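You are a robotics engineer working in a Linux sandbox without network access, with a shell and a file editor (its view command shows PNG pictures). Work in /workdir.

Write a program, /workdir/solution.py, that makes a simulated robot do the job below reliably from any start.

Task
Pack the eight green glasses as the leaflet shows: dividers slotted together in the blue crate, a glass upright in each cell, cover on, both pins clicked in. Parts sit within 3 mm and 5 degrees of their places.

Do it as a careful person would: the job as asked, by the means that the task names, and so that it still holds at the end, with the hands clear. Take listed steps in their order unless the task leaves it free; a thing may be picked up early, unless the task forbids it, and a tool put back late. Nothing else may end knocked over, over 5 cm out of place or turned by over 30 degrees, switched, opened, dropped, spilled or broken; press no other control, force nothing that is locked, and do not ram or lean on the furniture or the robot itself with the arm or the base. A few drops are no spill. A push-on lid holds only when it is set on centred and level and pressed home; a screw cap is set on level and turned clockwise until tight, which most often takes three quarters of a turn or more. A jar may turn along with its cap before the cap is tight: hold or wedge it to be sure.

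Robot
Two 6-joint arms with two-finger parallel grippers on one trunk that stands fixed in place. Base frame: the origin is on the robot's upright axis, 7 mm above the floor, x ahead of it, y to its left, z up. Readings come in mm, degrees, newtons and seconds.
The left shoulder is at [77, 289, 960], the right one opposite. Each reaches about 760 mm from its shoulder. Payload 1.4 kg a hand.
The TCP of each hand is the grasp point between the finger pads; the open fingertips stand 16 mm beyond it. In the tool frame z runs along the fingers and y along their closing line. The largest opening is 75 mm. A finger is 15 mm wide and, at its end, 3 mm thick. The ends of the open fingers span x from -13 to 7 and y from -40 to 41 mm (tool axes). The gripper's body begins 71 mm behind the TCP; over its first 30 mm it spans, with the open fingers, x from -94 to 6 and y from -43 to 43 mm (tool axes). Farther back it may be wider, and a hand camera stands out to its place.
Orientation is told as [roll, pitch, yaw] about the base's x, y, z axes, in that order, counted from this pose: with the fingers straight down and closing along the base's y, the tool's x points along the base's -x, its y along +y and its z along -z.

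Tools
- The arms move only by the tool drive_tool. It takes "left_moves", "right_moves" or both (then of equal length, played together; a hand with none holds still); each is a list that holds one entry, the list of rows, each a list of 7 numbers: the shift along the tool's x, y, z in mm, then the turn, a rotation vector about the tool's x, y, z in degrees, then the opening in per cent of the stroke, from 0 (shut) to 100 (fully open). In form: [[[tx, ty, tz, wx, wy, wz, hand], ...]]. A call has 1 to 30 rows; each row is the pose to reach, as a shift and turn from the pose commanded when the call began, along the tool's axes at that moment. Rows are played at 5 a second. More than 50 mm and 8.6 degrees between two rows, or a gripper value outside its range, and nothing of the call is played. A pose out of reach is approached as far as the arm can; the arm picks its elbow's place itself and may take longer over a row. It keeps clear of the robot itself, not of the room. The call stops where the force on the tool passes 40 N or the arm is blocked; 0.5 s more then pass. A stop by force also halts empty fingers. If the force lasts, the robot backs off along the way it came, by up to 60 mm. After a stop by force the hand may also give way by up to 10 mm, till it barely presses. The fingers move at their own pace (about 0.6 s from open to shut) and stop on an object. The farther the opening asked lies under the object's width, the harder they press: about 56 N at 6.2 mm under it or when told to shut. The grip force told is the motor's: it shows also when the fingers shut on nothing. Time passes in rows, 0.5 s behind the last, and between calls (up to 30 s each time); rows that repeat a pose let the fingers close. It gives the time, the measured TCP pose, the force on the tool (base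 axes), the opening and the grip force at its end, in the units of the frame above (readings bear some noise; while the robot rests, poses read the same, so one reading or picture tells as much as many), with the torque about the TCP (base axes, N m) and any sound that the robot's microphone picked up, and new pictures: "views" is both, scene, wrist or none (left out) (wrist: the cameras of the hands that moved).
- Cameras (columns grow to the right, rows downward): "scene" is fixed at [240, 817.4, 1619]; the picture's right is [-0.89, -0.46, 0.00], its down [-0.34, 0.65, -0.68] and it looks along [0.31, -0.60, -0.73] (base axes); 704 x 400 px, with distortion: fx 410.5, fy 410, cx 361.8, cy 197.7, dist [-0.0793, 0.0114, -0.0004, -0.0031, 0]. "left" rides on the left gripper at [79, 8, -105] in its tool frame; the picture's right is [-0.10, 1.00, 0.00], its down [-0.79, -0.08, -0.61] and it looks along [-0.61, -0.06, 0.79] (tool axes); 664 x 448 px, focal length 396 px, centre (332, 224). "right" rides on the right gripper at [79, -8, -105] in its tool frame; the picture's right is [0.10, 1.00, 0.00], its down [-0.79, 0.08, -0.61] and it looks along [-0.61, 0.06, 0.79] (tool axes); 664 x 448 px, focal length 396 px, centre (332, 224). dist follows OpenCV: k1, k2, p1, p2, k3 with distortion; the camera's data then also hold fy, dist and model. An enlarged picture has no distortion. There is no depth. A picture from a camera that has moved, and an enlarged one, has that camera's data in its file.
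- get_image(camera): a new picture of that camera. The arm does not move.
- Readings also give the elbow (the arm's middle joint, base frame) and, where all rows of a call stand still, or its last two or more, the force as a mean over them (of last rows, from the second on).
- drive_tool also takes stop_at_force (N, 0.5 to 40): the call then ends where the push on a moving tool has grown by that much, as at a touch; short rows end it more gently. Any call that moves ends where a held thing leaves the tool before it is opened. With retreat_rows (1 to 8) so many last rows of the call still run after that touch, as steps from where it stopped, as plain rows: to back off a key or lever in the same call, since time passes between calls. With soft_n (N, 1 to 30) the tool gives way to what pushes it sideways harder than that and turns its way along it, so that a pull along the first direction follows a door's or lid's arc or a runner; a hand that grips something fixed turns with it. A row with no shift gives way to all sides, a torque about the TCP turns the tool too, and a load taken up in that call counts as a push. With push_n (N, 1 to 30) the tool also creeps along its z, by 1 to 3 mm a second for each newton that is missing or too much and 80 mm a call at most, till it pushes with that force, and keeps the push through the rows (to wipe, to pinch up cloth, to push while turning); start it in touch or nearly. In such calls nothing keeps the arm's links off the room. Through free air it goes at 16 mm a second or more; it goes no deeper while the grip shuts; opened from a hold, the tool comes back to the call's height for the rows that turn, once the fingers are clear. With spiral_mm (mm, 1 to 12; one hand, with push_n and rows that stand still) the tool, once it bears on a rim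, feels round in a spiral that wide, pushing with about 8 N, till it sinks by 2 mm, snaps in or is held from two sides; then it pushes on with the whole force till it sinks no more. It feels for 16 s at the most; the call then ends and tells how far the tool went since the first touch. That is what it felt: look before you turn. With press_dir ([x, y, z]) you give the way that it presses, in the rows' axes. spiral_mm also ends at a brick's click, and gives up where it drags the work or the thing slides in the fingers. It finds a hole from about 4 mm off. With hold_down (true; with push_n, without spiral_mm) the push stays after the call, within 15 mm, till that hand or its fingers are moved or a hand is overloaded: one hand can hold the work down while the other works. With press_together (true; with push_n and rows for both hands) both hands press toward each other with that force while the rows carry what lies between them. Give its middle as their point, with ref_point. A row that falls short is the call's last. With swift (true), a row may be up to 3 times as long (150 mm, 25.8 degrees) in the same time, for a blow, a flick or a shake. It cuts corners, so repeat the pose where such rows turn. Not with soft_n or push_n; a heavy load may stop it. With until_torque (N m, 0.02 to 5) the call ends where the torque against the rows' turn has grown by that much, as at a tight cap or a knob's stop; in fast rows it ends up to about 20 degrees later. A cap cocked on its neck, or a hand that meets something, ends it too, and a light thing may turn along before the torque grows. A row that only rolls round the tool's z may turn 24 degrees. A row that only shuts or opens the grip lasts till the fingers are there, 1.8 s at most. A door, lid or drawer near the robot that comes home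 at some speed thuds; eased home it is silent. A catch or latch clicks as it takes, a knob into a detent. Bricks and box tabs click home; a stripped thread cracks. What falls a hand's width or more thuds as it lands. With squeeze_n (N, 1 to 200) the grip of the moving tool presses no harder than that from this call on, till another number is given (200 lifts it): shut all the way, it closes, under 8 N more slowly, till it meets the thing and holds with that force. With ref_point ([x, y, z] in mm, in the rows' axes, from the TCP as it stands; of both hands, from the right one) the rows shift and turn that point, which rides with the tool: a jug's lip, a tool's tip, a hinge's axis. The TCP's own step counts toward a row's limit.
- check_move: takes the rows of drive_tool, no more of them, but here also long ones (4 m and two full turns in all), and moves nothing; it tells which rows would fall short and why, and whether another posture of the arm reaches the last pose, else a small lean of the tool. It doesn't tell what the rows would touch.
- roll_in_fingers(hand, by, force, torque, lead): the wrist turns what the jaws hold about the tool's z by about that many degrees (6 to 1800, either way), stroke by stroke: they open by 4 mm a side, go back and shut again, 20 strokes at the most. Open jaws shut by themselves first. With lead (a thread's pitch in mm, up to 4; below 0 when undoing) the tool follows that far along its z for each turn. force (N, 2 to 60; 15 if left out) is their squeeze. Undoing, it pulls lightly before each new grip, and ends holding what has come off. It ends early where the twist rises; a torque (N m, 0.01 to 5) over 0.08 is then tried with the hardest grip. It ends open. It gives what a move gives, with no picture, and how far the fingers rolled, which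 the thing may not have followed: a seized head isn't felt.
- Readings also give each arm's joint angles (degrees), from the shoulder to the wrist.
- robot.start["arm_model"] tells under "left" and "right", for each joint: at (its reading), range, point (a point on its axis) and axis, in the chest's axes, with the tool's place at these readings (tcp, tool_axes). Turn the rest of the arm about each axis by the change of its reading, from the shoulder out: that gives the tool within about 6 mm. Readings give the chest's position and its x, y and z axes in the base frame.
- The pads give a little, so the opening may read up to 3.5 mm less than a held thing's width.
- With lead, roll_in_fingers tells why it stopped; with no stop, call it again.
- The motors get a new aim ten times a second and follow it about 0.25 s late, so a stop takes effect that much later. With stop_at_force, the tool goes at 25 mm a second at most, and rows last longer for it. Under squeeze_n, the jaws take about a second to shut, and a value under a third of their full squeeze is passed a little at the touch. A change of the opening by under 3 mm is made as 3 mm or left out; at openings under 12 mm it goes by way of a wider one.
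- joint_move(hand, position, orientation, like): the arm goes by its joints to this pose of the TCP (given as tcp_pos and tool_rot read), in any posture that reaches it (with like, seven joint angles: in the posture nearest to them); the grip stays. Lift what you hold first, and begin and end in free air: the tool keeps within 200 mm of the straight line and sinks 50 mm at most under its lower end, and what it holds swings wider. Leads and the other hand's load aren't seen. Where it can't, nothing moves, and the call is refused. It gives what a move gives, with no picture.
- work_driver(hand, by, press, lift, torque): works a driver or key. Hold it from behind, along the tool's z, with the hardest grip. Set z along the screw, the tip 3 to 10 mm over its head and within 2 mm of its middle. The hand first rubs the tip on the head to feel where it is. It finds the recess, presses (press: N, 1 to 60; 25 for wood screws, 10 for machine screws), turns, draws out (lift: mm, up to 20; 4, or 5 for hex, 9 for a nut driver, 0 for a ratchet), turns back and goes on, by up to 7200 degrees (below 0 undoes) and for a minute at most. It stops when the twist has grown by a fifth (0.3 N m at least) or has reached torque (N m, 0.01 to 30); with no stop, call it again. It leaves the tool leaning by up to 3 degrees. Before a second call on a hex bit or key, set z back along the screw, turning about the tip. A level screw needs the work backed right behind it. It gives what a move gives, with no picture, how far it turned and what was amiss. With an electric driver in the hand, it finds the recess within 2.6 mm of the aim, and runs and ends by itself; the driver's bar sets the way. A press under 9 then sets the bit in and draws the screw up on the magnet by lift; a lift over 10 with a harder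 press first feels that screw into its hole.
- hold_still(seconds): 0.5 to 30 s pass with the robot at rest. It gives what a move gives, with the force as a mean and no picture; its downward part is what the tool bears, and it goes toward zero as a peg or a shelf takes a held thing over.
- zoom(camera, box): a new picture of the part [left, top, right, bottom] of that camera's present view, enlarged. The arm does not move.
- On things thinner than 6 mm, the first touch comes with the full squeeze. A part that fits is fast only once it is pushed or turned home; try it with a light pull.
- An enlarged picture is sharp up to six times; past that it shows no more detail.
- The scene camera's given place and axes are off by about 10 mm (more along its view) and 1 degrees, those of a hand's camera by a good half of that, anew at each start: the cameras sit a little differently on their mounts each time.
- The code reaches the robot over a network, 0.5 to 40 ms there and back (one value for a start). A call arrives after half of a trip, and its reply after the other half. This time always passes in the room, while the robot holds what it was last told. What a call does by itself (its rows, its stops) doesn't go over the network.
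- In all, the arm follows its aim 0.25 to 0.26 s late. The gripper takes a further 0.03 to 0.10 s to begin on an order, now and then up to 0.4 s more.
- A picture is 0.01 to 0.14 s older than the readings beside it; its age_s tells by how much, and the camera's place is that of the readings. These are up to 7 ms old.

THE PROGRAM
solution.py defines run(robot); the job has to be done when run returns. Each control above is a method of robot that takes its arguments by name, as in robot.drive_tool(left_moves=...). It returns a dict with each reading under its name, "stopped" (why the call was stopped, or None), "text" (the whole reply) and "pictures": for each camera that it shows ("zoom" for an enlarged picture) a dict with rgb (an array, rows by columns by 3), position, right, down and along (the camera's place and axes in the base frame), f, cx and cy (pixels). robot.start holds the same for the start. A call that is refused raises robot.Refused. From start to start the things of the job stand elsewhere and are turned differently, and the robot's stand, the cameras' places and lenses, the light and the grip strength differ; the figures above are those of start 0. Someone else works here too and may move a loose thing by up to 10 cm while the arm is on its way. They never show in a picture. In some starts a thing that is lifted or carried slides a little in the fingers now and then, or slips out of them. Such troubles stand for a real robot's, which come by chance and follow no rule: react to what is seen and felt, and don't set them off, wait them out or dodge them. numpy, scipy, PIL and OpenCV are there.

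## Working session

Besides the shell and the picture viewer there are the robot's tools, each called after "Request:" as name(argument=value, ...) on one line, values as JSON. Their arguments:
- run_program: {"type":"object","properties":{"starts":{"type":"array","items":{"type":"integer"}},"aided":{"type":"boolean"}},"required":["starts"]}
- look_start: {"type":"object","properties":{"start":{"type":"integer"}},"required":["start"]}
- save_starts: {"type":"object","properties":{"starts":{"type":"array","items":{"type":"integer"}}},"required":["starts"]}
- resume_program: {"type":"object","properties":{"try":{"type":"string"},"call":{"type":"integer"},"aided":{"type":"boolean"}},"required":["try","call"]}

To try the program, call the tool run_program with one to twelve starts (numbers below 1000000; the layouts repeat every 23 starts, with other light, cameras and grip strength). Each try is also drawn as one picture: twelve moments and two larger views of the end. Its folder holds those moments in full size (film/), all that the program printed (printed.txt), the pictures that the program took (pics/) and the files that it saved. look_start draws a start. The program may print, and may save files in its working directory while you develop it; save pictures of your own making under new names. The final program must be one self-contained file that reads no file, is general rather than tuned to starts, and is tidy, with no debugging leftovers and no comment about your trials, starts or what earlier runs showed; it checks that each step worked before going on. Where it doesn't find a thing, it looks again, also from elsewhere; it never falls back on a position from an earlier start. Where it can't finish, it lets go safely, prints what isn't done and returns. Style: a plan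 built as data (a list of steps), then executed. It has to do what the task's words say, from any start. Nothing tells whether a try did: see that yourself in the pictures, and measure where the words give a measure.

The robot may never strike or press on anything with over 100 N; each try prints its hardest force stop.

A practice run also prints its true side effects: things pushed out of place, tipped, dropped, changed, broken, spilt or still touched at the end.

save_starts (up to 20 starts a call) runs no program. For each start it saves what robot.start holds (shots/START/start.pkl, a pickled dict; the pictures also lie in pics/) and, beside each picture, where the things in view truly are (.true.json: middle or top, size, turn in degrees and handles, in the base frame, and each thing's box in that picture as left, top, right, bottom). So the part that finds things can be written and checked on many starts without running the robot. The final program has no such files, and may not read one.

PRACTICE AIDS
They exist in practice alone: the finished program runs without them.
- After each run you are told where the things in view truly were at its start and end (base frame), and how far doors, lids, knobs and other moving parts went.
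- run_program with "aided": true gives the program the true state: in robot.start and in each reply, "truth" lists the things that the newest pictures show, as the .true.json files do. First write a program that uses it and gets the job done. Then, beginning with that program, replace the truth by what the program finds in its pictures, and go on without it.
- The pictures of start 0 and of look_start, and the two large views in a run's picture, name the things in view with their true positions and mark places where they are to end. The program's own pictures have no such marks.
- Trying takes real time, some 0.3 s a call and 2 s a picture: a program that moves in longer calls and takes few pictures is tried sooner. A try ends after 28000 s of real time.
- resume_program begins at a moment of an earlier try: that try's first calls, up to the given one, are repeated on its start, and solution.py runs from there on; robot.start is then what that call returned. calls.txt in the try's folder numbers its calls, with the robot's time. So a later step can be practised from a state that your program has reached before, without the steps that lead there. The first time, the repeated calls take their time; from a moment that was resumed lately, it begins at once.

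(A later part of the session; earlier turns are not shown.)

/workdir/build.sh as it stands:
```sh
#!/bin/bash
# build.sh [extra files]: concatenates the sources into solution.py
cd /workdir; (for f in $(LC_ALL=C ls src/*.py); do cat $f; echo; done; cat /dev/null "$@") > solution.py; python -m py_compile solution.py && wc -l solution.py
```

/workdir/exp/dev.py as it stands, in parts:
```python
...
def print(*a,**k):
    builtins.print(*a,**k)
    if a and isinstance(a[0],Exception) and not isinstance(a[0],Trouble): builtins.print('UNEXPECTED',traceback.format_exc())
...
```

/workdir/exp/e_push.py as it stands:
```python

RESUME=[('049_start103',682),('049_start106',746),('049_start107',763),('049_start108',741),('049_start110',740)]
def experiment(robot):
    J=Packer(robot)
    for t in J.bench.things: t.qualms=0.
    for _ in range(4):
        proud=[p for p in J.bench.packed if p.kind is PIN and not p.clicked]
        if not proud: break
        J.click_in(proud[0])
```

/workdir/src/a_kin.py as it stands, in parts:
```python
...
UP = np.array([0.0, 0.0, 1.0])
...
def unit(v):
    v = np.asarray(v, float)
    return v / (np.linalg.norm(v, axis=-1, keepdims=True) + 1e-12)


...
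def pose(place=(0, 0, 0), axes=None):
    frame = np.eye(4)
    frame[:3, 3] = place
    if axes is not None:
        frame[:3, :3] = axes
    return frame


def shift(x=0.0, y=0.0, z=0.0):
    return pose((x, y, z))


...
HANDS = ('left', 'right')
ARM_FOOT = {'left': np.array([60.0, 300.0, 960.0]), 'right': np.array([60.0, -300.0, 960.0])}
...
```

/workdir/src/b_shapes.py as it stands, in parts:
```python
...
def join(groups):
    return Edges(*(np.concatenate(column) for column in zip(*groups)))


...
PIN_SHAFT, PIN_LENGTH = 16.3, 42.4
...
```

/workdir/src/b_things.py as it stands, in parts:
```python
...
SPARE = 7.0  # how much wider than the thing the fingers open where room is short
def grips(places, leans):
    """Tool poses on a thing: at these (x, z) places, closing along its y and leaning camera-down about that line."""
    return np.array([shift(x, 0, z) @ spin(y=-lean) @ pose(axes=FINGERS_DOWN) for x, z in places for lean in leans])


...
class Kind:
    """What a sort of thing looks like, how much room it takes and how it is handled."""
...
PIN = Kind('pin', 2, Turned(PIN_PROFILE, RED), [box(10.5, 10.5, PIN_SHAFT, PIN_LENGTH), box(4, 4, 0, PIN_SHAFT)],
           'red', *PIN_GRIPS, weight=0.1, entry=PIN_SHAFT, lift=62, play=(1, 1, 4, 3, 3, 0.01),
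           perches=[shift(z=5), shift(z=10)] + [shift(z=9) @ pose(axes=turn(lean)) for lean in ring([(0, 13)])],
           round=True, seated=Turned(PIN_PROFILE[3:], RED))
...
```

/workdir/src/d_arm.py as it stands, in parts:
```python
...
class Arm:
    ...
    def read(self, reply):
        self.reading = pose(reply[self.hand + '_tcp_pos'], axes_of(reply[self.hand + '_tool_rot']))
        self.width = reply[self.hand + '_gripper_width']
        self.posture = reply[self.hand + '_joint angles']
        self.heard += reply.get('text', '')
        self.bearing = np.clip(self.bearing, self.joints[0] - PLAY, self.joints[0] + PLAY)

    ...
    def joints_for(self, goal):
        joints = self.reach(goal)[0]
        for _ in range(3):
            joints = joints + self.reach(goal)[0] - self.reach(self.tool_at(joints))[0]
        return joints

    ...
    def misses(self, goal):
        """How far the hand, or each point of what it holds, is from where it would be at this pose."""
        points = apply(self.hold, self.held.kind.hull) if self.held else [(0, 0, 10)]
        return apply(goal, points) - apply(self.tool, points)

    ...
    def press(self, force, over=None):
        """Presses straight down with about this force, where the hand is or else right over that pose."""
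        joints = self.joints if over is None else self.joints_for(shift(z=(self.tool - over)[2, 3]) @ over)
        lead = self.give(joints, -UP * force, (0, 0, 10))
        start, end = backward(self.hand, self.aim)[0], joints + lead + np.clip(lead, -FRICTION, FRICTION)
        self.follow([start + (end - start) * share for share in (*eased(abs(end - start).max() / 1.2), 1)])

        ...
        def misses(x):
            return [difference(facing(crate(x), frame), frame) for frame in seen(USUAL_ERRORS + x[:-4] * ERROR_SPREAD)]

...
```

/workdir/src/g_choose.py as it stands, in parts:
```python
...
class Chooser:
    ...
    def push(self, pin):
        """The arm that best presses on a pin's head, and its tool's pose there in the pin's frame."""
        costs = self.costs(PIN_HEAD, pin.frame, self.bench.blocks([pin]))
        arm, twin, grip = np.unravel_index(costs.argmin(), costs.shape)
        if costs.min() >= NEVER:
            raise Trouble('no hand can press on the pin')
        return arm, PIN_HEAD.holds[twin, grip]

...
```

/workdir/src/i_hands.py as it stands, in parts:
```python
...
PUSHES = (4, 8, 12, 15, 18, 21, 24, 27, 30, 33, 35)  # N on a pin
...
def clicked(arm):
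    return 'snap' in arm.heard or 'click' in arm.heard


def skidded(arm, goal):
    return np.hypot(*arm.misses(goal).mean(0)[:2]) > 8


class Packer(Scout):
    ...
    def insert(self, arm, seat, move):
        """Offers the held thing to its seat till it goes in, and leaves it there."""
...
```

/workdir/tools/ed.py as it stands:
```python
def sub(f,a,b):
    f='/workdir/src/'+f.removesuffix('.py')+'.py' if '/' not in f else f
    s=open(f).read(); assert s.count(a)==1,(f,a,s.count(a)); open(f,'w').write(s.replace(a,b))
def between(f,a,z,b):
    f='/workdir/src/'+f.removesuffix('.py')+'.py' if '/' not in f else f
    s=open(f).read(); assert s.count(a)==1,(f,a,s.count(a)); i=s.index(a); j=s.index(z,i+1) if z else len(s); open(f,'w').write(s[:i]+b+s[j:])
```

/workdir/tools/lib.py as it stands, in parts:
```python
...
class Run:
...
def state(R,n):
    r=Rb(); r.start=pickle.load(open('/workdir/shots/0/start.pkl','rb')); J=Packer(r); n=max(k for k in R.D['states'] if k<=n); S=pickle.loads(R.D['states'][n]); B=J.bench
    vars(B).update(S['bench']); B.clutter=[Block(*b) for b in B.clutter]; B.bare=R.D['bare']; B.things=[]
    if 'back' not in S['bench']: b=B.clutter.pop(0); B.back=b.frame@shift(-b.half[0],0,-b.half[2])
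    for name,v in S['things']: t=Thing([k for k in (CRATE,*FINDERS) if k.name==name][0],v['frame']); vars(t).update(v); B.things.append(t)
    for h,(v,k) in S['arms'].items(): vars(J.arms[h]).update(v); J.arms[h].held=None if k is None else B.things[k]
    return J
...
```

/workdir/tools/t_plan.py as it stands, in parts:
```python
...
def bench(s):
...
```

```bash
cd /workdir && cat > tools/pp.sh <<'E'
for r in "$@"; do for d in runs/$r*; do echo $d; sed -n '/CLICK_IN/,$p' $d/out.txt | grep -E "press ->|click_in" | sed -E 's/^\[([0-9]+) [0-9]+s p[0-9]+\]/\1/; s/ \[-?[0-9.]+, .*//' | awk '/press/{printf "%s:%s %s %s%s | ", $4,$5,$6,$7,$8; next}{print "\n  " $0}' | cut -c1-330; done; done
E
bash tools/pp.sh 056 057
```

```text
runs/056_start106
8:[491. 42.3 825.7] | 12:[488.5 43.2 823.8] | 15:[488.4 43.2 823.1] | 18:[488.2 43.1 822.5] | 21:[488.2 42.3 821.6] | 24:[487.6 42.2 820.6] | 27:[486.1 43.5 815.6] | 
  767 click_in -> left lean 8 False [-0.6 -0.6  5.   2. ]
8:[490. 44.2 825.] | 12:[488.4 44.1 823.4] | 15:[487.7 44.1 822.6] | 18:[487.7 44.1 821.7] | 21:[487.5 43.9 820.8] | 24:[488.9 43.9 818.] | 
  786 click_in -> left lean 8 True [-0.1  0.3  4.   3. ]
runs/057_start107
8:[466.5 -11.2 818.9] | 12:[464.7 -9.4 817.2] | 15:[464.5 -9.5 815.9] | 18:[464.7 -9.5 815.3] | 21:[464.7 -9.3 814.3] | 24:[463.8 -8.3 811.9] | 27:[463.4 -8.7 806.4] | 30:[470.4 -12.1 804.3] | 
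  784 click_in -> left lean 10 True [-0.4  1.6  4.   1. ]
```

```bash
cd /workdir && ls -t runs | head -4 && grep -n "aim = pose(arm.misses" -B8 -A4 src/i_hands.py && cat src/b_things.py | sed -n 1,167p
```

```text
057_start107
056_start106
055_start114
054_start114
276-        arm.home_in(see_head, 0.8)
277-        arm.slide(pose(askew) @ pin.frame @ touch, 5)
278-        with contextlib.suppress(Trouble):  # as the pin snaps home, the hand may be stopped
279-            aim = pin.frame @ touch
280-            for force in PUSHES:
281-                arm.press(force, aim)
282-                if clicked(arm) or force > 12 and skidded(arm, pin.frame @ touch):
283-                    break
284:                aim = pose(arm.misses(pin.frame @ touch)[0]) @ aim  # the soft wrist gives way sideways
285-            arm.press(4)
286-        pin.clicked = clicked(arm)
287-        arm.slide(raised(arm.tool, 40))
288-

# ---------------------------------------------------------------- kinds of things

SPARE = 7.0  # how much wider than the thing the fingers open where room is short


def grips(places, leans):
    """Tool poses on a thing: at these (x, z) places, closing along its y and leaning camera-down about that line."""
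    return np.array([shift(x, 0, z) @ spin(y=-lean) @ pose(axes=FINGERS_DOWN) for x, z in places for lean in leans])


def bite(tools, depth):
    """The same grips, drawn back till the fingertips reach `depth` under each place."""
    lowest = (tools[:, 2, :3] @ FINGER_BACK.T).min(1)
    return np.array([tool @ shift(z=(depth + low) / -tool[2, 2]) for tool, low in zip(tools, lowest)])


def ring(levels, count=8):
    return np.concatenate([circle(UP * z, radius, 1, ANY, count).points for z, radius in levels])


def lattice(low, high, step=34.0):
    return np.array(list(itertools.product(*(np.linspace(a, b, 1 + math.ceil((b - a) / step))
                                             for a, b in zip(low, high)))))


@dataclass(eq=False)
class Kind:
    """What a sort of thing looks like, how much room it takes and how it is handled."""
    name: str
    count: int
    shape: object
    bulk: list
    colour: str
    grips: object = ()
    widths: object = 0.0  # between the fingers, for each grip
    qualms: object = 0.0  # how much worse than the best each grip is
    weight: float = 0.0
    entry: float = 0.0  # how far over its seat it meets the seat's rim
    lift: float = 0.0  # how far it goes straight up and down
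    aside: float = 0.0  # how far from its plane a camera has to be to see it well
    play: tuple = (2.5, 2.5, 1, 0.7, 0.7, 0.7)  # how it can be shifted and turned in its seat
    perches: tuple = ()  # how it can be stuck over its seat
    leeway: float = 2.3  # how far it may be seen off its seat before it is put in anew
    shares: tuple = (0.45, 0.85)  # of its edges that must show in the hand for it to be seen, and to be seen well
    round: bool = False
    seated: object = None  # what shows of it in its seat, where that is not all of it
    opaque: object = None  # the corners of what can't be seen through, where that is not all of it

    def __post_init__(self):
        self.hull = np.concatenate([ring([(low[2], high[0]), (high[2], high[0])], 12) if self.round
                                    else lattice(low, high) for low, high in self.bulk])
        self.opaque = self.hull if self.opaque is None else self.opaque
        self.seated = self.seated or self.shape
        self.middle = (self.hull.min(0) + self.hull.max(0)) / 2
        self.twins = np.array([spin(z=angle) for angle in range(0, 360, 10 if self.round else 180)])
        self.holds = self.twins[:, None] @ np.reshape(self.grips, (-1, 4, 4))
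        self.widths, self.qualms = (np.broadcast_to(values, len(self.grips)) for values in (self.widths, self.qualms))

    def centred(self, frame):
        """What shows of a thing that is turned like this frame, as a shape about its middle."""
        return placed(GLASS_PATCH if self is GLASS and tilt(frame) > 35 else self.shape, pose(-self.middle))


def divider(name, count, half, slots, slots_up, offsets):
    places = [(x, DIVIDER_HEIGHT - 8) for x in offsets]
    deep, shallow = (bite(grips(places, range(-30, 41, 5)), depth) for depth in (14, 8))
    tools = np.r_[deep, shallow]
    qualms = 0.2 * (tools[:, 0, 3] / 30) ** 2 + np.repeat([0, 0.7], len(deep))
    return Kind(name, count, divider_shape(half, slots, slots_up), [box(half, 1.5, 0, DIVIDER_HEIGHT)], 'yellow', tools,
                widths=3, qualms=qualms, weight=half / 300, entry=CRATE_TOP - FLOOR, lift=66, aside=64,
                play=(0.3, 0.6, 3, 0.1, 2, 0.4), perches=[shift(z=height) for height in (5, 12, 20, 28)],
                seated=divider_top(half))


def round_grips(depth, *groups):
    """Grips, widths and qualms from groups of them; the fingertips reach `depth` beyond the thing's axis."""
    rows = ((tool @ shift(1.3, 0, depth - 16), *rest) for tools, *rest in groups for tool in tools)
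    return map(np.array, zip(*rows))


def endwise(length, off_axis):
    return [shift(z=length / 2) @ spin(x=way) @ shift(z=-off_axis) for way in (90, -90)], length


ACROSS = (75, 90, 105, -75, -90, -105)
GLASS_GRIPS = round_grips(
    12.5, (grips([(0, GLASS_HEIGHT - 8)], range(-55, 81, 5)), 48.5, 0),
    # for a glass that has fallen over:
    (grips([(0, 20)], ACROSS), 46, 2), (grips([(0, 46)], ACROSS), 48, 2),
    (grips([(0, 12)], (130, 139, 150, -130)), 45.4, 2), (*endwise(GLASS_HEIGHT, 16), 3),
    (grips([(-5, 3)], (138,)), 45, 8), (grips([(5, 63)], (-38,)), 48.5, 8))
PIN_GRIPS = round_grips(
    6.5, (grips([(0, 29)], (15, 30, 40, 46, 50, 55, 60, 125, -125, *ACROSS)), 21, 0),
    (grips([(0, 39)], (-56, -62, -68)), 21, 0), (grips([(0, 39)], (-45, -50)), 21, 0.5),
    (grips([(0, 29)], (0, -15)), 21, 0.8),  # the head hides the tip from the camera
    # for a pin that lies hemmed in or stands on its head:
    (grips([(0, 19), (0, 39)], ACROSS), 20.5, 1.5), (*endwise(PIN_LENGTH, 0), 2),
    (grips([(0, 7)], (*ACROSS[3:], 125, 135, -135, -145)), 7.9, 2))

LONG = divider('long divider', 1, LONG_HALF, (PITCH, 0, -PITCH), True, (-38, -28, 26, 36))
SHORT = divider('short divider', 3, SHORT_HALF, (0,), False, (-36, -28, -20))
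GLASS = Kind('glass', 8, glass_shape, [box(GLASS_RADIUS, GLASS_RADIUS, 0, GLASS_HEIGHT)], 'green', *GLASS_GRIPS,
             weight=1.6, entry=CRATE_TOP - FLOOR, lift=85, play=(4, 4, 0.2, 0.2, 0.2, 0.01), round=True,
             leeway=1.9, shares=(0.6, 0.6), seated=lambda eye: GLASS_RIM)
COVER = Kind('cover', 1, cover_shape(),
             [box(COVER_LENGTH, COVER_WIDTH, 0, COVER_HEIGHT), box(CRATE_LENGTH, TAB_WIDTH, 0, TAB),
              box(HANDLE_LENGTH, 7, COVER_HEIGHT, HANDLE_TOP)], 'blue',
             bite(grips([(0, HANDLE_TOP - 10)], range(-30, 46, 5)), 9),
             widths=14, weight=2.0, entry=CRATE_TOP - LEDGE, lift=55, play=(3, 3, 3, 2, 2, 1),
             perches=[shift(z=10)] + [shift(z=5) @ spin(2 * x, y) for x, y, _ in ring([(0, 2.1)], 4)],
             opaque=corners(*box(HANDLE_LENGTH, 7, COVER_HEIGHT, HANDLE_TOP)))
PIN = Kind('pin', 2, Turned(PIN_PROFILE, RED), [box(10.5, 10.5, PIN_SHAFT, PIN_LENGTH), box(4, 4, 0, PIN_SHAFT)],
           'red', *PIN_GRIPS, weight=0.1, entry=PIN_SHAFT, lift=62, play=(1, 1, 4, 3, 3, 0.01),
           perches=[shift(z=5), shift(z=10)] + [shift(z=9) @ pose(axes=turn(lean)) for lean in ring([(0, 13)])],
           round=True, seated=Turned(PIN_PROFILE[3:], RED))
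PIN_HEAD = Kind('pin', 0, PIN.shape, PIN.bulk, 'red', grips([(0, PIN_LENGTH)], range(-35, 56, 5)) @ shift(z=-16),
                widths=-SPARE, lift=30, round=True)
CRATE = Kind('crate', 1, EMPTY_CRATE, [box(CRATE_BODY, CRATE_WIDTH, 0, FLOOR), *EMPTY_CRATE.blocks], 'blue',
             shift(y=(INNER_WIDTH + CRATE_WIDTH) / 2) @ bite(grips([(-40, 38), (24, 38)], range(-20, 41, 10)), 24),
             widths=10.5, weight=4.4, lift=25)
HOLDER = Kind('pin holder', 1, holder_shape(), [box(*HOLDER_SIZE[:2], 0, HOLDER_SIZE[2])], 'white')
SEATS = {  # where the parts go, in the crate's frame
    LONG: [shift(z=FLOOR)],
    SHORT: [shift(k * PITCH, 0, FLOOR) @ spin(z=90) for k in (-1, 0, 1)],
    GLASS: [shift(x, y, FLOOR) for x in (-96, -32, 32, 96) for y in (-30, 30)],
    COVER: [shift(z=LEDGE)],
    PIN: [shift(x, 0, LEDGE + TAB - PIN_SHAFT) for x in (-HOLE, HOLE)],
}


class Thing:
    def __init__(self, kind, frame):
        if kind.round:
            frame = frame @ spin(z=math.degrees(math.atan2(frame[2, 1], frame[2, 0])))  # its y is level
        self.kind, self.frame = kind, frame
        self.seat = None  # its pose in the crate's frame, once it is there
        self.leeway = kind.leeway
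        self.clicked = False
        self.looks = 0  # each close look at it is from another side
        self.qualms = 0.0  # about the ways of taking it that have failed

    @property
    def middle(self):
        return apply(self.frame, self.kind.middle)

    @property
    def hull(self):
        return apply(self.frame, self.kind.hull)

    def best_side(self, place):
        """The direction from which it is best seen by an arm that stands at this place."""
        return UP + self.frame[:3, 1] * np.sign(self.frame[:3, 1] @ (place - self.middle)) * self.kind.aside / 120

    def shun(self, hold):
        alike = np.linalg.norm((self.kind.holds - hold) * [1, 1, 1, 0.04], axis=(2, 3)) < 0.7
        self.qualms = self.qualms + 1.5 * alike

    def is_at(self, other):
        return self.kind is other.kind and np.linalg.norm(self.middle - other.middle) < 18

    def is_in(self, seat):
        return self.seat is not None and np.allclose(self.seat[:3, 3], seat[:3, 3])

    def contains(self, point):
        size = np.maximum(self.kind.hull.max(0) - self.kind.middle, 14) * 1.1
        return (abs(apply(inverse(self.frame), point) - self.kind.middle) < size).all()
```

```bash
cd /workdir && sed -n '/^FINGER/,$p' src/b_shapes.py; grep -n "PIN_PROFILE" -A3 src/b_shapes.py | head; cat > tools/t_push.py <<'E'
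from lib import *
import re
for d in sorted(sum((glob.glob(f'runs/{a}*') for a in sys.argv[1:]),[])):
    L=open(d+'/out.txt').read().split('\n'); R=None; last=None
    for i,l in enumerate(L):
        if 'CLICK_IN' not in l: continue
        R=R or Run(d); n=int(l[1:].split()[0]); J=state(R,n); pin=[p for p in J.bench.packed if p.kind is PIN and not p.clicked][0]
        a,touch=J.chooser.push(pin); T=pin.frame@touch
        j=next(k for k in range(i,len(L)) if 'click_in' in L[k] or k==len(L)-1)
        P=[np.array(re.findall(r'-?[\d.]+',x.split('->')[1])[:4],float) for x in L[i:j] if 'press ->' in x]
        if not P: continue
        lean=np.degrees(np.arcsin(-T[2,0])); out=unit((T[:3,3]-ARM_FOOT[HANDS[a]])*[1,1,0]); ax=unit(T[:3,0]*[1,1,0]); ay=np.cross(UP,ax)
        q=J.arms[HANDS[a]].joints_for(T)
        print(d[5:],n,HANDS[a][0],'lean %3.0f cam.out %5.2f r %3.0f'%(lean,ax@out,np.linalg.norm((T[:3,3]-ARM_FOOT[HANDS[a]])[:2])),'OK ' if 'True' in L[j] else 'NO ',' '.join('%d:(%.1f %.1f %.1f)'%(p[0],(p[1:]-T[:3,3])@ax,(p[1:]-T[:3,3])@ay,p[3]-T[2,3]) for p in (P[0],P[len(P)//2],P[-1])))
E
python3 tools/t_push.py 049 052 055 056 057 | sort -k5,5n
```

```text
FINGER_FRONT = np.array([(4.6, 0, 15.3), (4.6, 2.9, 16), (7.0, 5.5, -10.4), (7.7, 6.7, -17.4), (10.7, 16.8, -49.7),
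                         (11.4, 19.6, -56.5), (12.4, 19.4, -67)])
FINGER_BACK = np.array([(4.6, 0, 15.3), (-4.6, 0, 15.3), (-10.2, 0, 11.1), (-21.8, 0, -3.7), (-43.5, 0, -37.7),
                        (-62, 0, -63)])
STROKE = 75.0


def finger_edges(width):
    groups = [line(a, b, (0, 1, 1), BRIGHT, 0.5 if k == 0 else 1.5)
              for k, (a, b) in enumerate(zip(FINGER_FRONT[:4], FINGER_FRONT[1:5]))]
    groups += [line(a, b, (-1, -1, 1), BRIGHT, 1.5) for a, b in zip(FINGER_BACK[:4], FINGER_BACK[1:5])]
    edges = join(groups)
    return mirrored(edges._replace(points=edges.points + [0, width / 2, 0]), 1)


def gripper_hulls(width):
    """Convex pieces of the gripper that its own camera sees."""
    pieces = [np.r_[FINGER_FRONT[:4], FINGER_BACK[:4]], np.r_[FINGER_FRONT[3:], FINGER_BACK[3:], [(12.4, 0, -67)]]]
    hulls = [(piece + [0, width / 2, 0]) * [1, sign, 1] for piece in pieces for sign in (1, -1)]
    return hulls + [corners((-20, width / 2 - 36, -80), (12.6, width / 2 + 19, -67.5)),
                    corners((-20, -35, -85), (13.4, 44, -77))]


def hand_balls():
    """The shut hand as balls (x, y, z, radius) in the tool frame, and how each moves as the hand opens."""
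    balls, spread = [], []
    for z in (15, 10, 4, -4, -12, -22, -35, -50, -65):
        front, thick = (np.interp(-z, -FINGER_FRONT[1:, 2], FINGER_FRONT[1:, k]) for k in (0, 1))
        back = np.interp(-z, -FINGER_BACK[1:, 2], FINGER_BACK[1:, 0])
        for x, y, sign in itertools.product((front, (2 * front + back) / 3, back), (0, thick), (1, -1)):
            balls.append((x, sign * y, z, 0))
            spread.append((0, sign / 2, 0, 0))
    return np.r_[balls, HAND_BODY], np.r_[spread, 0 * HAND_BODY]


HAND_BODY = np.array([(-88, y, -70, 17) for y in (-28, 0, 28)] + [(x, y, -82, 15) for x in (-42, 0) for y in (-32, 0, 32)]
                     + [(92, 0, -120, 26), (50, 0, -135, 15), (-44, 0, -125, 32), (-44, 0, -166, 36)], float)
SHUT_HAND, HAND_SPREAD = hand_balls()


def gripper_balls(widths):
    return SHUT_HAND + np.multiply.outer(widths, HAND_SPREAD)
196:PIN_PROFILE = [(0, 2.75), (1.9, 3.95), (16.3, 3.95), (16.31, 9.5), (20, 9.5), (22.9, 7.95), (34.3, 7.95),
197-               (38.6, 10.55), (41.5, 10.55), (42.4, 9.8)]
198-PIN_SHAFT, PIN_LENGTH = 16.3, 42.4
199-
052_start116 619 r lean  -4 cam.out -0.64 r 260 OK  8:(-4.5 -0.2 4.1) 15:(-4.7 0.3 2.8) 21:(-5.6 1.2 -1.5)
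049_start105 733 l lean   0 cam.out -1.00 r 300 OK  8:(-2.4 0.4 2.7) 12:(-2.4 1.1 2.3) 15:(-2.7 1.3 -1.5)
049_start106 868 l lean   0 cam.out -0.91 r 297 OK  8:(-1.7 -1.4 2.1) 12:(-1.8 -1.7 -0.2) 12:(-1.8 -1.7 -0.2)
049_start108 693 l lean  -0 cam.out -0.96 r 259 OK  8:(-1.9 0.1 4.3) 12:(-2.7 0.1 4.4) 15:(-2.1 -1.0 0.4)
052_start120 748 l lean   0 cam.out -0.54 r 298 OK  8:(-0.6 -0.4 2.0) 15:(-0.8 -1.9 0.7) 18:(-0.8 -3.3 -2.9)
052_start121 679 r lean   0 cam.out -0.80 r 334 OK  8:(-1.1 0.7 3.1) 15:(-0.7 1.4 1.9) 18:(-0.5 2.0 -2.4)
049_start101 697 r lean   1 cam.out -0.90 r 294 OK  8:(1.3 1.1 1.7) 12:(1.7 1.6 -2.3) 12:(1.7 1.6 -2.3)
049_start110 837 l lean   1 cam.out -0.89 r 316 OK  8:(0.4 0.1 3.9) 15:(0.5 -0.1 1.7) 21:(1.1 0.0 -3.5)
052_start115 669 l lean   1 cam.out -0.85 r 329 OK  8:(-0.6 -1.1 3.4) 12:(-0.4 -1.5 2.8) 15:(-0.3 -1.3 -1.1)
052_start117 846 r lean   1 cam.out -0.90 r 361 OK  8:(-1.4 -1.0 3.1) 12:(-1.2 -0.7 2.0) 15:(-0.9 -0.2 -1.9)
052_start117 924 l lean   1 cam.out -0.90 r 296 OK  8:(-1.2 0.1 3.7) 15:(-1.5 -0.8 2.6) 18:(-1.3 -1.4 -1.2)
052_start118 656 r lean   1 cam.out -0.79 r 346 OK  8:(-1.6 1.7 3.7) 15:(-1.5 2.0 2.5) 18:(-1.7 2.2 -1.8)
052_start119 623 l lean   1 cam.out -0.99 r 328 OK  8:(2.0 -1.5 6.0) 15:(2.5 -2.4 3.5) 18:(2.0 -2.4 -0.2)
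049_start103 789 l lean   5 cam.out -0.91 r 357 OK  8:(1.1 -1.5 3.8) 15:(2.8 -2.4 1.4) 21:(2.8 -2.0 -2.5)
049_start107 690 r lean   5 cam.out -0.99 r 346 OK  8:(0.5 0.0 5.4) 15:(1.8 0.6 3.8) 21:(1.4 0.8 -0.6)
049_start109 705 r lean   5 cam.out -0.94 r 382 OK  8:(1.2 0.4 2.1) 12:(3.2 1.0 -1.1) 12:(3.2 1.0 -1.1)
049_start111 699 r lean   5 cam.out -0.93 r 408 OK  8:(3.3 -0.1 3.3) 15:(3.5 -0.1 -0.1) 18:(3.5 0.1 -2.5)
052_start112 828 l lean   5 cam.out -0.78 r 416 OK  8:(-0.3 0.6 4.3) 15:(1.2 -0.5 2.5) 21:(0.8 -0.5 -2.4)
052_start113 684 l lean   5 cam.out -0.97 r 431 OK  8:(-1.3 -0.6 6.1) 15:(0.4 -0.6 4.6) 18:(-0.2 -0.4 1.0)
052_start115 737 r lean   5 cam.out -0.96 r 420 OK  8:(-0.7 1.0 4.2) 15:(1.2 1.4 2.3) 21:(0.9 1.5 -2.6)
052_start119 733 l lean   5 cam.out -0.87 r 418 OK  8:(1.8 1.6 2.3) 15:(2.4 2.3 0.1) 21:(2.3 2.1 -4.3)
052_start120 816 r lean   5 cam.out -1.00 r 406 OK  8:(0.6 -0.7 3.8) 15:(1.9 -2.1 2.2) 18:(1.6 -2.1 -0.8)
049_start101 620 l lean   6 cam.out -0.93 r 416 OK  8:(0.0 -0.3 3.8) 15:(2.0 -1.2 1.7) 18:(2.0 -1.4 -2.2)
049_start102 680 l lean   6 cam.out -0.91 r 391 OK  8:(-0.8 -0.6 5.4) 15:(-0.7 -1.0 4.6) 21:(-1.8 -0.5 0.6)
049_start102 741 r lean   6 cam.out -0.95 r 410 OK  8:(1.2 1.4 2.6) 15:(3.3 2.2 1.1) 21:(3.0 2.3 -3.5)
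049_start105 683 l lean   6 cam.out -0.81 r 433 OK  8:(-0.6 -1.6 5.9) 15:(1.5 -1.8 4.4) 18:(1.6 -2.2 0.4)
049_start109 784 l lean   6 cam.out -0.91 r 400 OK  8:(-1.4 0.3 4.4) 15:(1.3 -0.9 2.6) 21:(1.0 -0.9 -2.3)
052_start104 716 r lean   6 cam.out -0.86 r 454 OK  8:(0.4 -1.6 3.8) 15:(2.1 -2.5 1.7) 18:(1.5 -2.1 -1.6)
052_start104 798 l lean   6 cam.out -0.99 r 447 OK  8:(0.6 0.3 2.3) 12:(2.5 -0.3 0.3) 15:(2.4 -0.1 -3.0)
049_start103 703 r lean   9 cam.out -0.95 r 452 OK  8:(-1.3 -0.3 2.2) 18:(1.9 -1.3 0.0) 24:(1.6 -1.7 -4.3)
049_start108 763 r lean   9 cam.out -0.92 r 485 OK  8:(-0.2 1.8 0.2) 15:(1.9 2.7 -1.9) 21:(2.1 2.9 -6.0)
055_start114 773 l lean   9 cam.out -1.00 r 459 NO  8:(1.4 -1.5 2.0) 21:(3.8 -2.3 -1.6) 30:(8.2 -2.9 -9.4)
055_start114 795 l lean   9 cam.out -1.00 r 459 NO  8:(0.4 -1.2 1.7) 21:(2.9 -1.7 -1.9) 30:(7.4 -2.4 -9.8)
055_start114 817 l lean   9 cam.out -1.00 r 459 OK  8:(-0.9 -1.6 1.2) 15:(1.4 -1.9 -1.3) 21:(1.4 -2.2 -4.8)
052_start113 795 l lean  10 cam.out -0.90 r 464 OK  8:(-0.7 1.0 5.6) 15:(2.7 2.2 2.8) 18:(2.7 2.4 -0.2)
052_start114 594 r lean  10 cam.out -0.93 r 480 OK  8:(0.7 -0.7 5.1) 18:(3.5 -1.5 2.7) 24:(2.7 -1.8 -1.0)
055_start114 755 l lean  10 cam.out -1.00 r 460 NO  8:(4.9 -1.2 3.5) 15:(7.3 -1.5 1.0) 21:(8.3 -1.8 -1.0)
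049_start103 682 r lean  11 cam.out -0.96 r 451 NO  8:(1.0 1.3 3.1) 21:(4.3 0.7 0.4) 30:(8.3 2.0 -6.8)
049_start108 741 r lean  11 cam.out -0.92 r 485 NO  8:(0.8 1.1 2.1) 21:(4.3 1.6 -2.6) 30:(7.8 2.6 -10.8)
049_start106 767 l lean  14 cam.out -0.79 r 505 NO  8:(2.1 -0.9 4.5) 18:(5.3 -2.5 1.3) 27:(8.9 -4.7 -4.1)
049_start106 789 l lean  14 cam.out -0.79 r 505 OK  8:(0.6 -0.2 4.0) 21:(4.7 -1.7 0.3) 30:(6.4 -3.8 -9.9)
049_start107 782 l lean  14 cam.out -0.96 r 513 NO  8:(3.9 -0.9 1.9) 15:(5.9 -1.1 -0.5) 21:(8.0 -2.2 -3.3)
049_start107 804 r lean  14 cam.out -0.89 r 496 OK  8:(2.9 0.7 3.5) 15:(5.4 1.4 1.3) 21:(6.9 2.9 -2.5)
049_start110 759 l lean  15 cam.out -0.95 r 526 OK  8:(-3.6 2.3 2.2) 18:(1.1 3.4 -1.6) 24:(4.2 3.9 -8.3)
052_start112 754 r lean  15 cam.out -1.00 r 511 OK  8:(3.9 -1.0 0.3) 18:(5.7 -1.7 -3.3) 24:(8.1 -3.5 -8.2)
052_start116 690 r lean  15 cam.out -0.95 r 529 OK  8:(0.0 3.4 4.7) 18:(3.2 5.0 0.9) 24:(5.0 6.6 -4.8)
056_start106 767 l lean  15 cam.out -0.88 r 504 OK  8:(3.0 -1.7 3.4) 18:(5.3 -1.5 0.1) 24:(4.1 -1.4 -3.6)
049_start106 746 l lean  16 cam.out -0.78 r 504 NO  8:(2.3 -1.5 3.2) 18:(5.6 -3.2 0.2) 24:(7.8 -4.5 -2.9)
049_start107 763 l lean  16 cam.out -0.96 r 513 NO  8:(4.7 -0.9 2.4) 15:(5.9 -1.1 0.5) 21:(8.3 -2.2 -2.6)
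049_start110 740 l lean  16 cam.out -0.88 r 527 NO  8:(3.2 2.0 1.3) 15:(5.6 2.5 -1.6) 18:(6.2 2.5 -2.4)
056_start106 746 l lean  16 cam.out -0.78 r 504 NO  8:(1.8 -1.0 3.5) 18:(4.4 -2.1 0.3) 27:(6.5 -2.8 -6.6)
057_start107 763 l lean  16 cam.out -0.96 r 513 OK  8:(1.4 0.3 3.3) 21:(3.8 -0.8 -1.3) 30:(-2.5 -0.3 -11.3)
```

```bash
cd /workdir && cat > /tmp/e.py <<'E'
import sys; sys.path.insert(0,'tools')
from ed import *
sub('i_hands',"""            aim = pin.frame @ touch
            for force in PUSHES:
                arm.press(force, aim)
                if clicked(arm) or force > 12 and skidded(arm, pin.frame @ touch):
                    break
                aim = pose(arm.misses(pin.frame @ touch)[0]) @ aim  # the soft wrist gives way sideways
""","""            for force in PUSHES:
                arm.press(force, pin.frame @ touch)
                if clicked(arm) or force > 8 and skidded(arm, pin.frame @ touch):
                    break
""")
sub('b_things',"""PIN_HEAD = Kind('pin', 0, PIN.shape, PIN.bulk, 'red', grips([(0, PIN_LENGTH)], range(-35, 56, 5)) @ shift(z=-16),
                widths=-SPARE, lift=30, round=True)""","""PIN_HEAD = Kind('pin', 0, PIN.shape, PIN.bulk, 'red',  # the shut fingers' lowest corner bears on its middle
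                [grips([(0, PIN_LENGTH)], [lean])[0] @ shift(-np.clip(lean / 2, -5, 5), 0, -16) for lean in range(-35, 56, 5)],
                widths=-SPARE, lift=30, round=True)""")
E
python3 /tmp/e.py; ./build.sh exp/dev.py exp/e_push.py
```

```text
2510 solution.py
```

Request:
resume_program(try="049_start106", call=746, aided=true)

```text
start 106: the program ran to its end; ended at 995 s after 0 calls; force stops 0; side effects: none; picture: runs/058_start106/film.png
truly, at the start (base frame, mm): blue glass crate middle [424.0, 175.0, 762.0], turned 117.0 degrees; long divider middle [403.0, 535.0, 767.0], turned 12.0 degrees; short divider middle [467.0, 592.0, 767.0], turned 12.0 degrees; short divider middle [321.0, 561.0, 767.0], turned 12.0 degrees; short divider middle [385.0, 617.0, 767.0], turned 12.0 degrees; green dessert glass middle [614.0, -34.0, 780.0], turned -77.0 degrees; green dessert glass middle [632.0, -112.0, 780.0], turned -77.0 degrees; green dessert glass middle [650.0, -190.0, 780.0], turned -77.0 degrees; green dessert glass middle [536.0, -52.0, 780.0], turned -77.0 degrees; green dessert glass middle [554.0, -130.0, 780.0], turned -77.0 degrees; green dessert glass middle [572.0, -208.0, 780.0], turned -77.0 degrees; green dessert glass middle [458.0, -71.0, 780.0], turned -77.0 degrees; green dessert glass middle [386.0, -127.0, 778.0], turned -156.0 degrees; clear crate cover middle [423.0, 441.0, 780.0], turned 12.0 degrees; red locking pin middle [526.0, -246.0, 757.0], turned -71.0 degrees; red locking pin middle [481.0, -139.0, 757.0], turned 156.0 degrees
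truly, at the end (base frame, mm): blue glass crate middle [424.0, 175.0, 762.0], turned 117.0 degrees; long divider middle [424.0, 174.0, 763.0], turned -63.0 degrees; short divider middle [395.0, 231.0, 763.0], turned 27.0 degrees; short divider middle [424.0, 174.0, 763.0], turned 27.0 degrees; green dessert glass middle [465.0, 159.0, 776.0], turned -65.0 degrees; green dessert glass middle [494.0, 102.0, 776.0], turned -36.0 degrees; green dessert glass middle [381.0, 190.0, 776.0], turned -50.0 degrees; green dessert glass middle [437.0, 217.0, 776.0], turned -56.0 degrees; green dessert glass middle [442.0, 76.0, 776.0], turned -30.0 degrees; green dessert glass middle [412.0, 132.0, 776.0], turned -31.0 degrees; green dessert glass middle [407.0, 274.0, 776.0], turned -48.0 degrees; green dessert glass middle [354.0, 247.0, 776.0], turned -127.0 degrees; clear crate cover middle [424.0, 175.0, 808.0], turned -63.0 degrees; red locking pin middle [494.0, 39.0, 789.0], turned -99.0 degrees; red locking pin middle [481.0, -139.0, 757.0], turned 156.0 degrees; glass board middle [540.0, -134.0, 752.0], turned -77.0 degrees
TypeError: list indices must be integers or slices, not tuple
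```

Request:
resume_program(try="049_start107", call=763, aided=true)

```text
start 107: the program ran to its end; ended at 1080 s after 0 calls; force stops 0; side effects: none; picture: runs/059_start107/film.png
truly, at the start (base frame, mm): blue glass crate middle [538.0, -241.0, 755.0], turned 144.0 degrees; long divider middle [614.0, 148.0, 760.0], turned -13.0 degrees; short divider middle [696.0, 172.0, 760.0], turned -13.0 degrees; short divider middle [550.0, 206.0, 760.0], turned -13.0 degrees; short divider middle [633.0, 230.0, 760.0], turned -13.0 degrees; green dessert glass middle [586.0, -461.0, 773.0], turned -103.0 degrees; green dessert glass middle [568.0, -539.0, 773.0], turned -103.0 degrees; green dessert glass middle [409.0, -368.0, 770.0], turned -98.0 degrees; green dessert glass middle [515.0, -431.0, 773.0], turned -157.0 degrees; green dessert glass middle [490.0, -520.0, 773.0], turned -103.0 degrees; green dessert glass middle [472.0, -598.0, 773.0], turned -103.0 degrees; green dessert glass middle [316.0, -545.0, 770.0], turned -78.0 degrees; green dessert glass middle [412.0, -502.0, 773.0], turned -103.0 degrees; clear crate cover middle [592.0, 54.0, 772.0], turned -13.0 degrees; red locking pin middle [560.0, -598.0, 749.0], turned -12.0 degrees; red locking pin middle [310.0, -481.0, 741.0], turned 16.0 degrees
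truly, at the end (base frame, mm): blue glass crate middle [443.0, -162.0, 755.0], turned -102.0 degrees; long divider middle [442.0, -162.0, 756.0], turned -102.0 degrees; green dessert glass middle [492.0, -75.0, 769.0], turned -54.0 degrees; green dessert glass middle [480.0, -137.0, 769.0], turned -46.0 degrees; green dessert glass middle [433.0, -62.0, 769.0], turned -139.0 degrees; green dessert glass middle [420.0, -125.0, 769.0], turned -107.0 degrees; green dessert glass middle [453.0, -262.0, 769.0], turned -134.0 degrees; green dessert glass middle [466.0, -200.0, 769.0], turned -41.0 degrees; green dessert glass middle [395.0, -251.0, 769.0], turned -119.0 degrees; green dessert glass middle [407.0, -188.0, 769.0], turned -40.0 degrees; clear crate cover middle [442.0, -162.0, 800.0], turned -102.0 degrees; red locking pin middle [411.0, -311.0, 777.0], turned -90.0 degrees; red locking pin middle [473.0, -13.0, 781.0], turned 50.0 degrees; divider board middle [607.0, 119.0, 742.0], turned -103.0 degrees; glass board middle [475.0, -517.0, 744.0], turned -103.0 degrees
TypeError: list indices must be integers or slices, not tuple
```

```bash
cd /workdir && bash tools/pp.sh 058 059; python3 tools/t_push.py 058 059
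```

```text
runs/058_start106

      J.click_in(proud[0])

    File "solution.py", line 2222, in click_in
runs/059_start107

      J.click_in(proud[0])

    File "solution.py", line 2222, in click_in
Traceback (most recent call last):
  File "/workdir/tools/t_push.py", line 8, in <module>
    a,touch=J.chooser.push(pin); T=pin.frame@touch
            ~~~~~~~~~~~~~~^^^^^
  File "/workdir/src/g_choose.py", line 70, in push
    costs = self.costs(PIN_HEAD, pin.frame, self.bench.blocks([pin]))
  File "/workdir/src/g_choose.py", line 53, in costs
    costs = self.strains(kind, frame)
  File "/workdir/src/g_choose.py", line 27, in strains
    rolls = (tilt(frame) > 45) & (abs(kind.grips[:, 2, 1]) < 0.5)
                                      ~~~~~~~~~~^^^^^^^^^
TypeError: list indices must be integers or slices, not tuple
```

```bash
cd /workdir && cat > /tmp/e.py <<'E'
import sys; sys.path.insert(0,'tools')
from ed import *
between('b_things',"PIN_HEAD = Kind(","CRATE = Kind(","""PIN_HEAD = Kind('pin', 0, PIN.shape, PIN.bulk, 'red', PIN_TOUCHES, widths=-SPARE, lift=30, round=True)
""")
sub('b_things',"""7.9, 2))

LONG =""","""7.9, 2))
PIN_TOUCHES = np.concatenate([  # the shut fingers' lowest corner bears on the middle of the head
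    grips([(0, PIN_LENGTH)], [lean]) @ shift(-np.clip(lean / 2, -5, 5), 0, -16) for lean in range(-35, 56, 5)])

LONG =""")
E
python3 /tmp/e.py; ./build.sh exp/dev.py exp/e_push.py; python3 tools/t_push.py 057
```

```text
2510 solution.py
057_start107 763 r lean  16 cam.out -1.00 r 503 OK  8:(3.7 -4.7 1.9) 21:(3.9 -7.3 -2.7) 30:(1.2 -1.6 -12.7)
```

Request:
resume_program(try="049_start106", call=746, aided=true)

```text
start 106: the program ran to its end; ended at 1023 s after 18 calls; force stops 0; side effects: none; picture: runs/060_start106/film.png
truly, at the start (base frame, mm): blue glass crate middle [424.0, 175.0, 762.0], turned 117.0 degrees; long divider middle [403.0, 535.0, 767.0], turned 12.0 degrees; short divider middle [467.0, 592.0, 767.0], turned 12.0 degrees; short divider middle [321.0, 561.0, 767.0], turned 12.0 degrees; short divider middle [385.0, 617.0, 767.0], turned 12.0 degrees; green dessert glass middle [614.0, -34.0, 780.0], turned -77.0 degrees; green dessert glass middle [632.0, -112.0, 780.0], turned -77.0 degrees; green dessert glass middle [650.0, -190.0, 780.0], turned -77.0 degrees; green dessert glass middle [536.0, -52.0, 780.0], turned -77.0 degrees; green dessert glass middle [554.0, -130.0, 780.0], turned -77.0 degrees; green dessert glass middle [572.0, -208.0, 780.0], turned -77.0 degrees; green dessert glass middle [458.0, -71.0, 780.0], turned -77.0 degrees; green dessert glass middle [386.0, -127.0, 778.0], turned -156.0 degrees; clear crate cover middle [423.0, 441.0, 780.0], turned 12.0 degrees; red locking pin middle [526.0, -246.0, 757.0], turned -71.0 degrees; red locking pin middle [481.0, -139.0, 757.0], turned 156.0 degrees
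truly, at the end (base frame, mm): blue glass crate middle [424.0, 175.0, 762.0], turned 117.0 degrees; long divider middle [424.0, 174.0, 763.0], turned -63.0 degrees; short divider middle [395.0, 231.0, 763.0], turned 27.0 degrees; short divider middle [424.0, 174.0, 763.0], turned 27.0 degrees; green dessert glass middle [465.0, 159.0, 776.0], turned -65.0 degrees; green dessert glass middle [494.0, 102.0, 776.0], turned -36.0 degrees; green dessert glass middle [381.0, 190.0, 776.0], turned -50.0 degrees; green dessert glass middle [437.0, 217.0, 776.0], turned -56.0 degrees; green dessert glass middle [442.0, 76.0, 776.0], turned -30.0 degrees; green dessert glass middle [412.0, 133.0, 776.0], turned -31.0 degrees; green dessert glass middle [407.0, 274.0, 776.0], turned -48.0 degrees; green dessert glass middle [354.0, 247.0, 776.0], turned -127.0 degrees; clear crate cover middle [424.0, 175.0, 808.0], turned -63.0 degrees; red locking pin middle [494.0, 39.0, 784.0], turned -99.0 degrees; red locking pin middle [481.0, -139.0, 757.0], turned 156.0 degrees; glass board middle [540.0, -134.0, 752.0], turned -77.0 degrees
```

Request:
resume_program(try="049_start107", call=763, aided=true)

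```text
start 107: the program ran to its end; ended at 1105 s after 14 calls; force stops 0; side effects: none; picture: runs/061_start107/film.png
truly, at the start (base frame, mm): blue glass crate middle [538.0, -241.0, 755.0], turned 144.0 degrees; long divider middle [614.0, 148.0, 760.0], turned -13.0 degrees; short divider middle [696.0, 172.0, 760.0], turned -13.0 degrees; short divider middle [550.0, 206.0, 760.0], turned -13.0 degrees; short divider middle [633.0, 230.0, 760.0], turned -13.0 degrees; green dessert glass middle [586.0, -461.0, 773.0], turned -103.0 degrees; green dessert glass middle [568.0, -539.0, 773.0], turned -103.0 degrees; green dessert glass middle [409.0, -368.0, 770.0], turned -98.0 degrees; green dessert glass middle [515.0, -431.0, 773.0], turned -157.0 degrees; green dessert glass middle [490.0, -520.0, 773.0], turned -103.0 degrees; green dessert glass middle [472.0, -598.0, 773.0], turned -103.0 degrees; green dessert glass middle [316.0, -545.0, 770.0], turned -78.0 degrees; green dessert glass middle [412.0, -502.0, 773.0], turned -103.0 degrees; clear crate cover middle [592.0, 54.0, 772.0], turned -13.0 degrees; red locking pin middle [560.0, -598.0, 749.0], turned -12.0 degrees; red locking pin middle [310.0, -481.0, 741.0], turned 16.0 degrees
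truly, at the end (base frame, mm): blue glass crate middle [443.0, -162.0, 755.0], turned -102.0 degrees; long divider middle [442.0, -162.0, 756.0], turned -102.0 degrees; green dessert glass middle [492.0, -75.0, 769.0], turned -54.0 degrees; green dessert glass middle [479.0, -137.0, 769.0], turned -46.0 degrees; green dessert glass middle [433.0, -62.0, 769.0], turned -139.0 degrees; green dessert glass middle [420.0, -125.0, 769.0], turned -107.0 degrees; green dessert glass middle [453.0, -262.0, 769.0], turned -134.0 degrees; green dessert glass middle [466.0, -200.0, 769.0], turned -41.0 degrees; green dessert glass middle [395.0, -251.0, 769.0], turned -119.0 degrees; green dessert glass middle [407.0, -188.0, 769.0], turned -40.0 degrees; clear crate cover middle [442.0, -162.0, 800.0], turned -102.0 degrees; red locking pin middle [411.0, -312.0, 777.0], turned -90.0 degrees; red locking pin middle [474.0, -13.0, 777.0], turned 50.0 degrees; divider board middle [607.0, 119.0, 742.0], turned -103.0 degrees; teal t-shirt middle [815.0, -289.0, 775.0], its own corners (two of the hem, then the upper outer ends) [[722.0, -274.0, 735.0], [830.0, -273.0, 733.0], [706.0, -394.0, 744.0], [763.0, -214.0, 733.0]], the middle of its top edge [915.0, -347.0, 736.0], 12% lying open
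```

```bash
cd /workdir && bash tools/pp.sh 060 061; python3 tools/t_push.py 060 061
```

```text
runs/060_start106
8:[497.6 42. 825.8] | 12:[497.2 42.3 825.1] | 15:[496.5 42.6 824.4] | 18:[495.4 42.7 823.2] | 21:[496.3 42.1 818.6] | 
  764 click_in -> left lean 15 True [-0.6 -0.6  5.   2. ]
runs/061_start107
8:[471.7 -10.7 820.5] | 12:[471.9 -10.5 819.5] | 15:[472. -10. 818.4] | 18:[470.6 -11.6 814.1] | 
  777 click_in -> right lean 15 True [-0.4  1.6  4.   1. ]
060_start106 746 l lean  16 cam.out -1.00 r 508 OK  8:(0.1 -0.2 2.3) 15:(1.4 -0.2 0.9) 21:(1.3 0.4 -4.9)
061_start107 763 r lean  16 cam.out -1.00 r 503 OK  8:(-0.7 -1.9 3.5) 15:(-1.4 -2.2 1.4) 18:(0.7 -1.8 -2.9)
```

```bash
cd /workdir && ./build.sh exp/dev.py && rm -rf /tmp/src_062 && cp -r src /tmp/src_062; df -h /workdir | tail -1
```

```text
2501 solution.py
/dev/vda        252G   16G   67G  19% /
```

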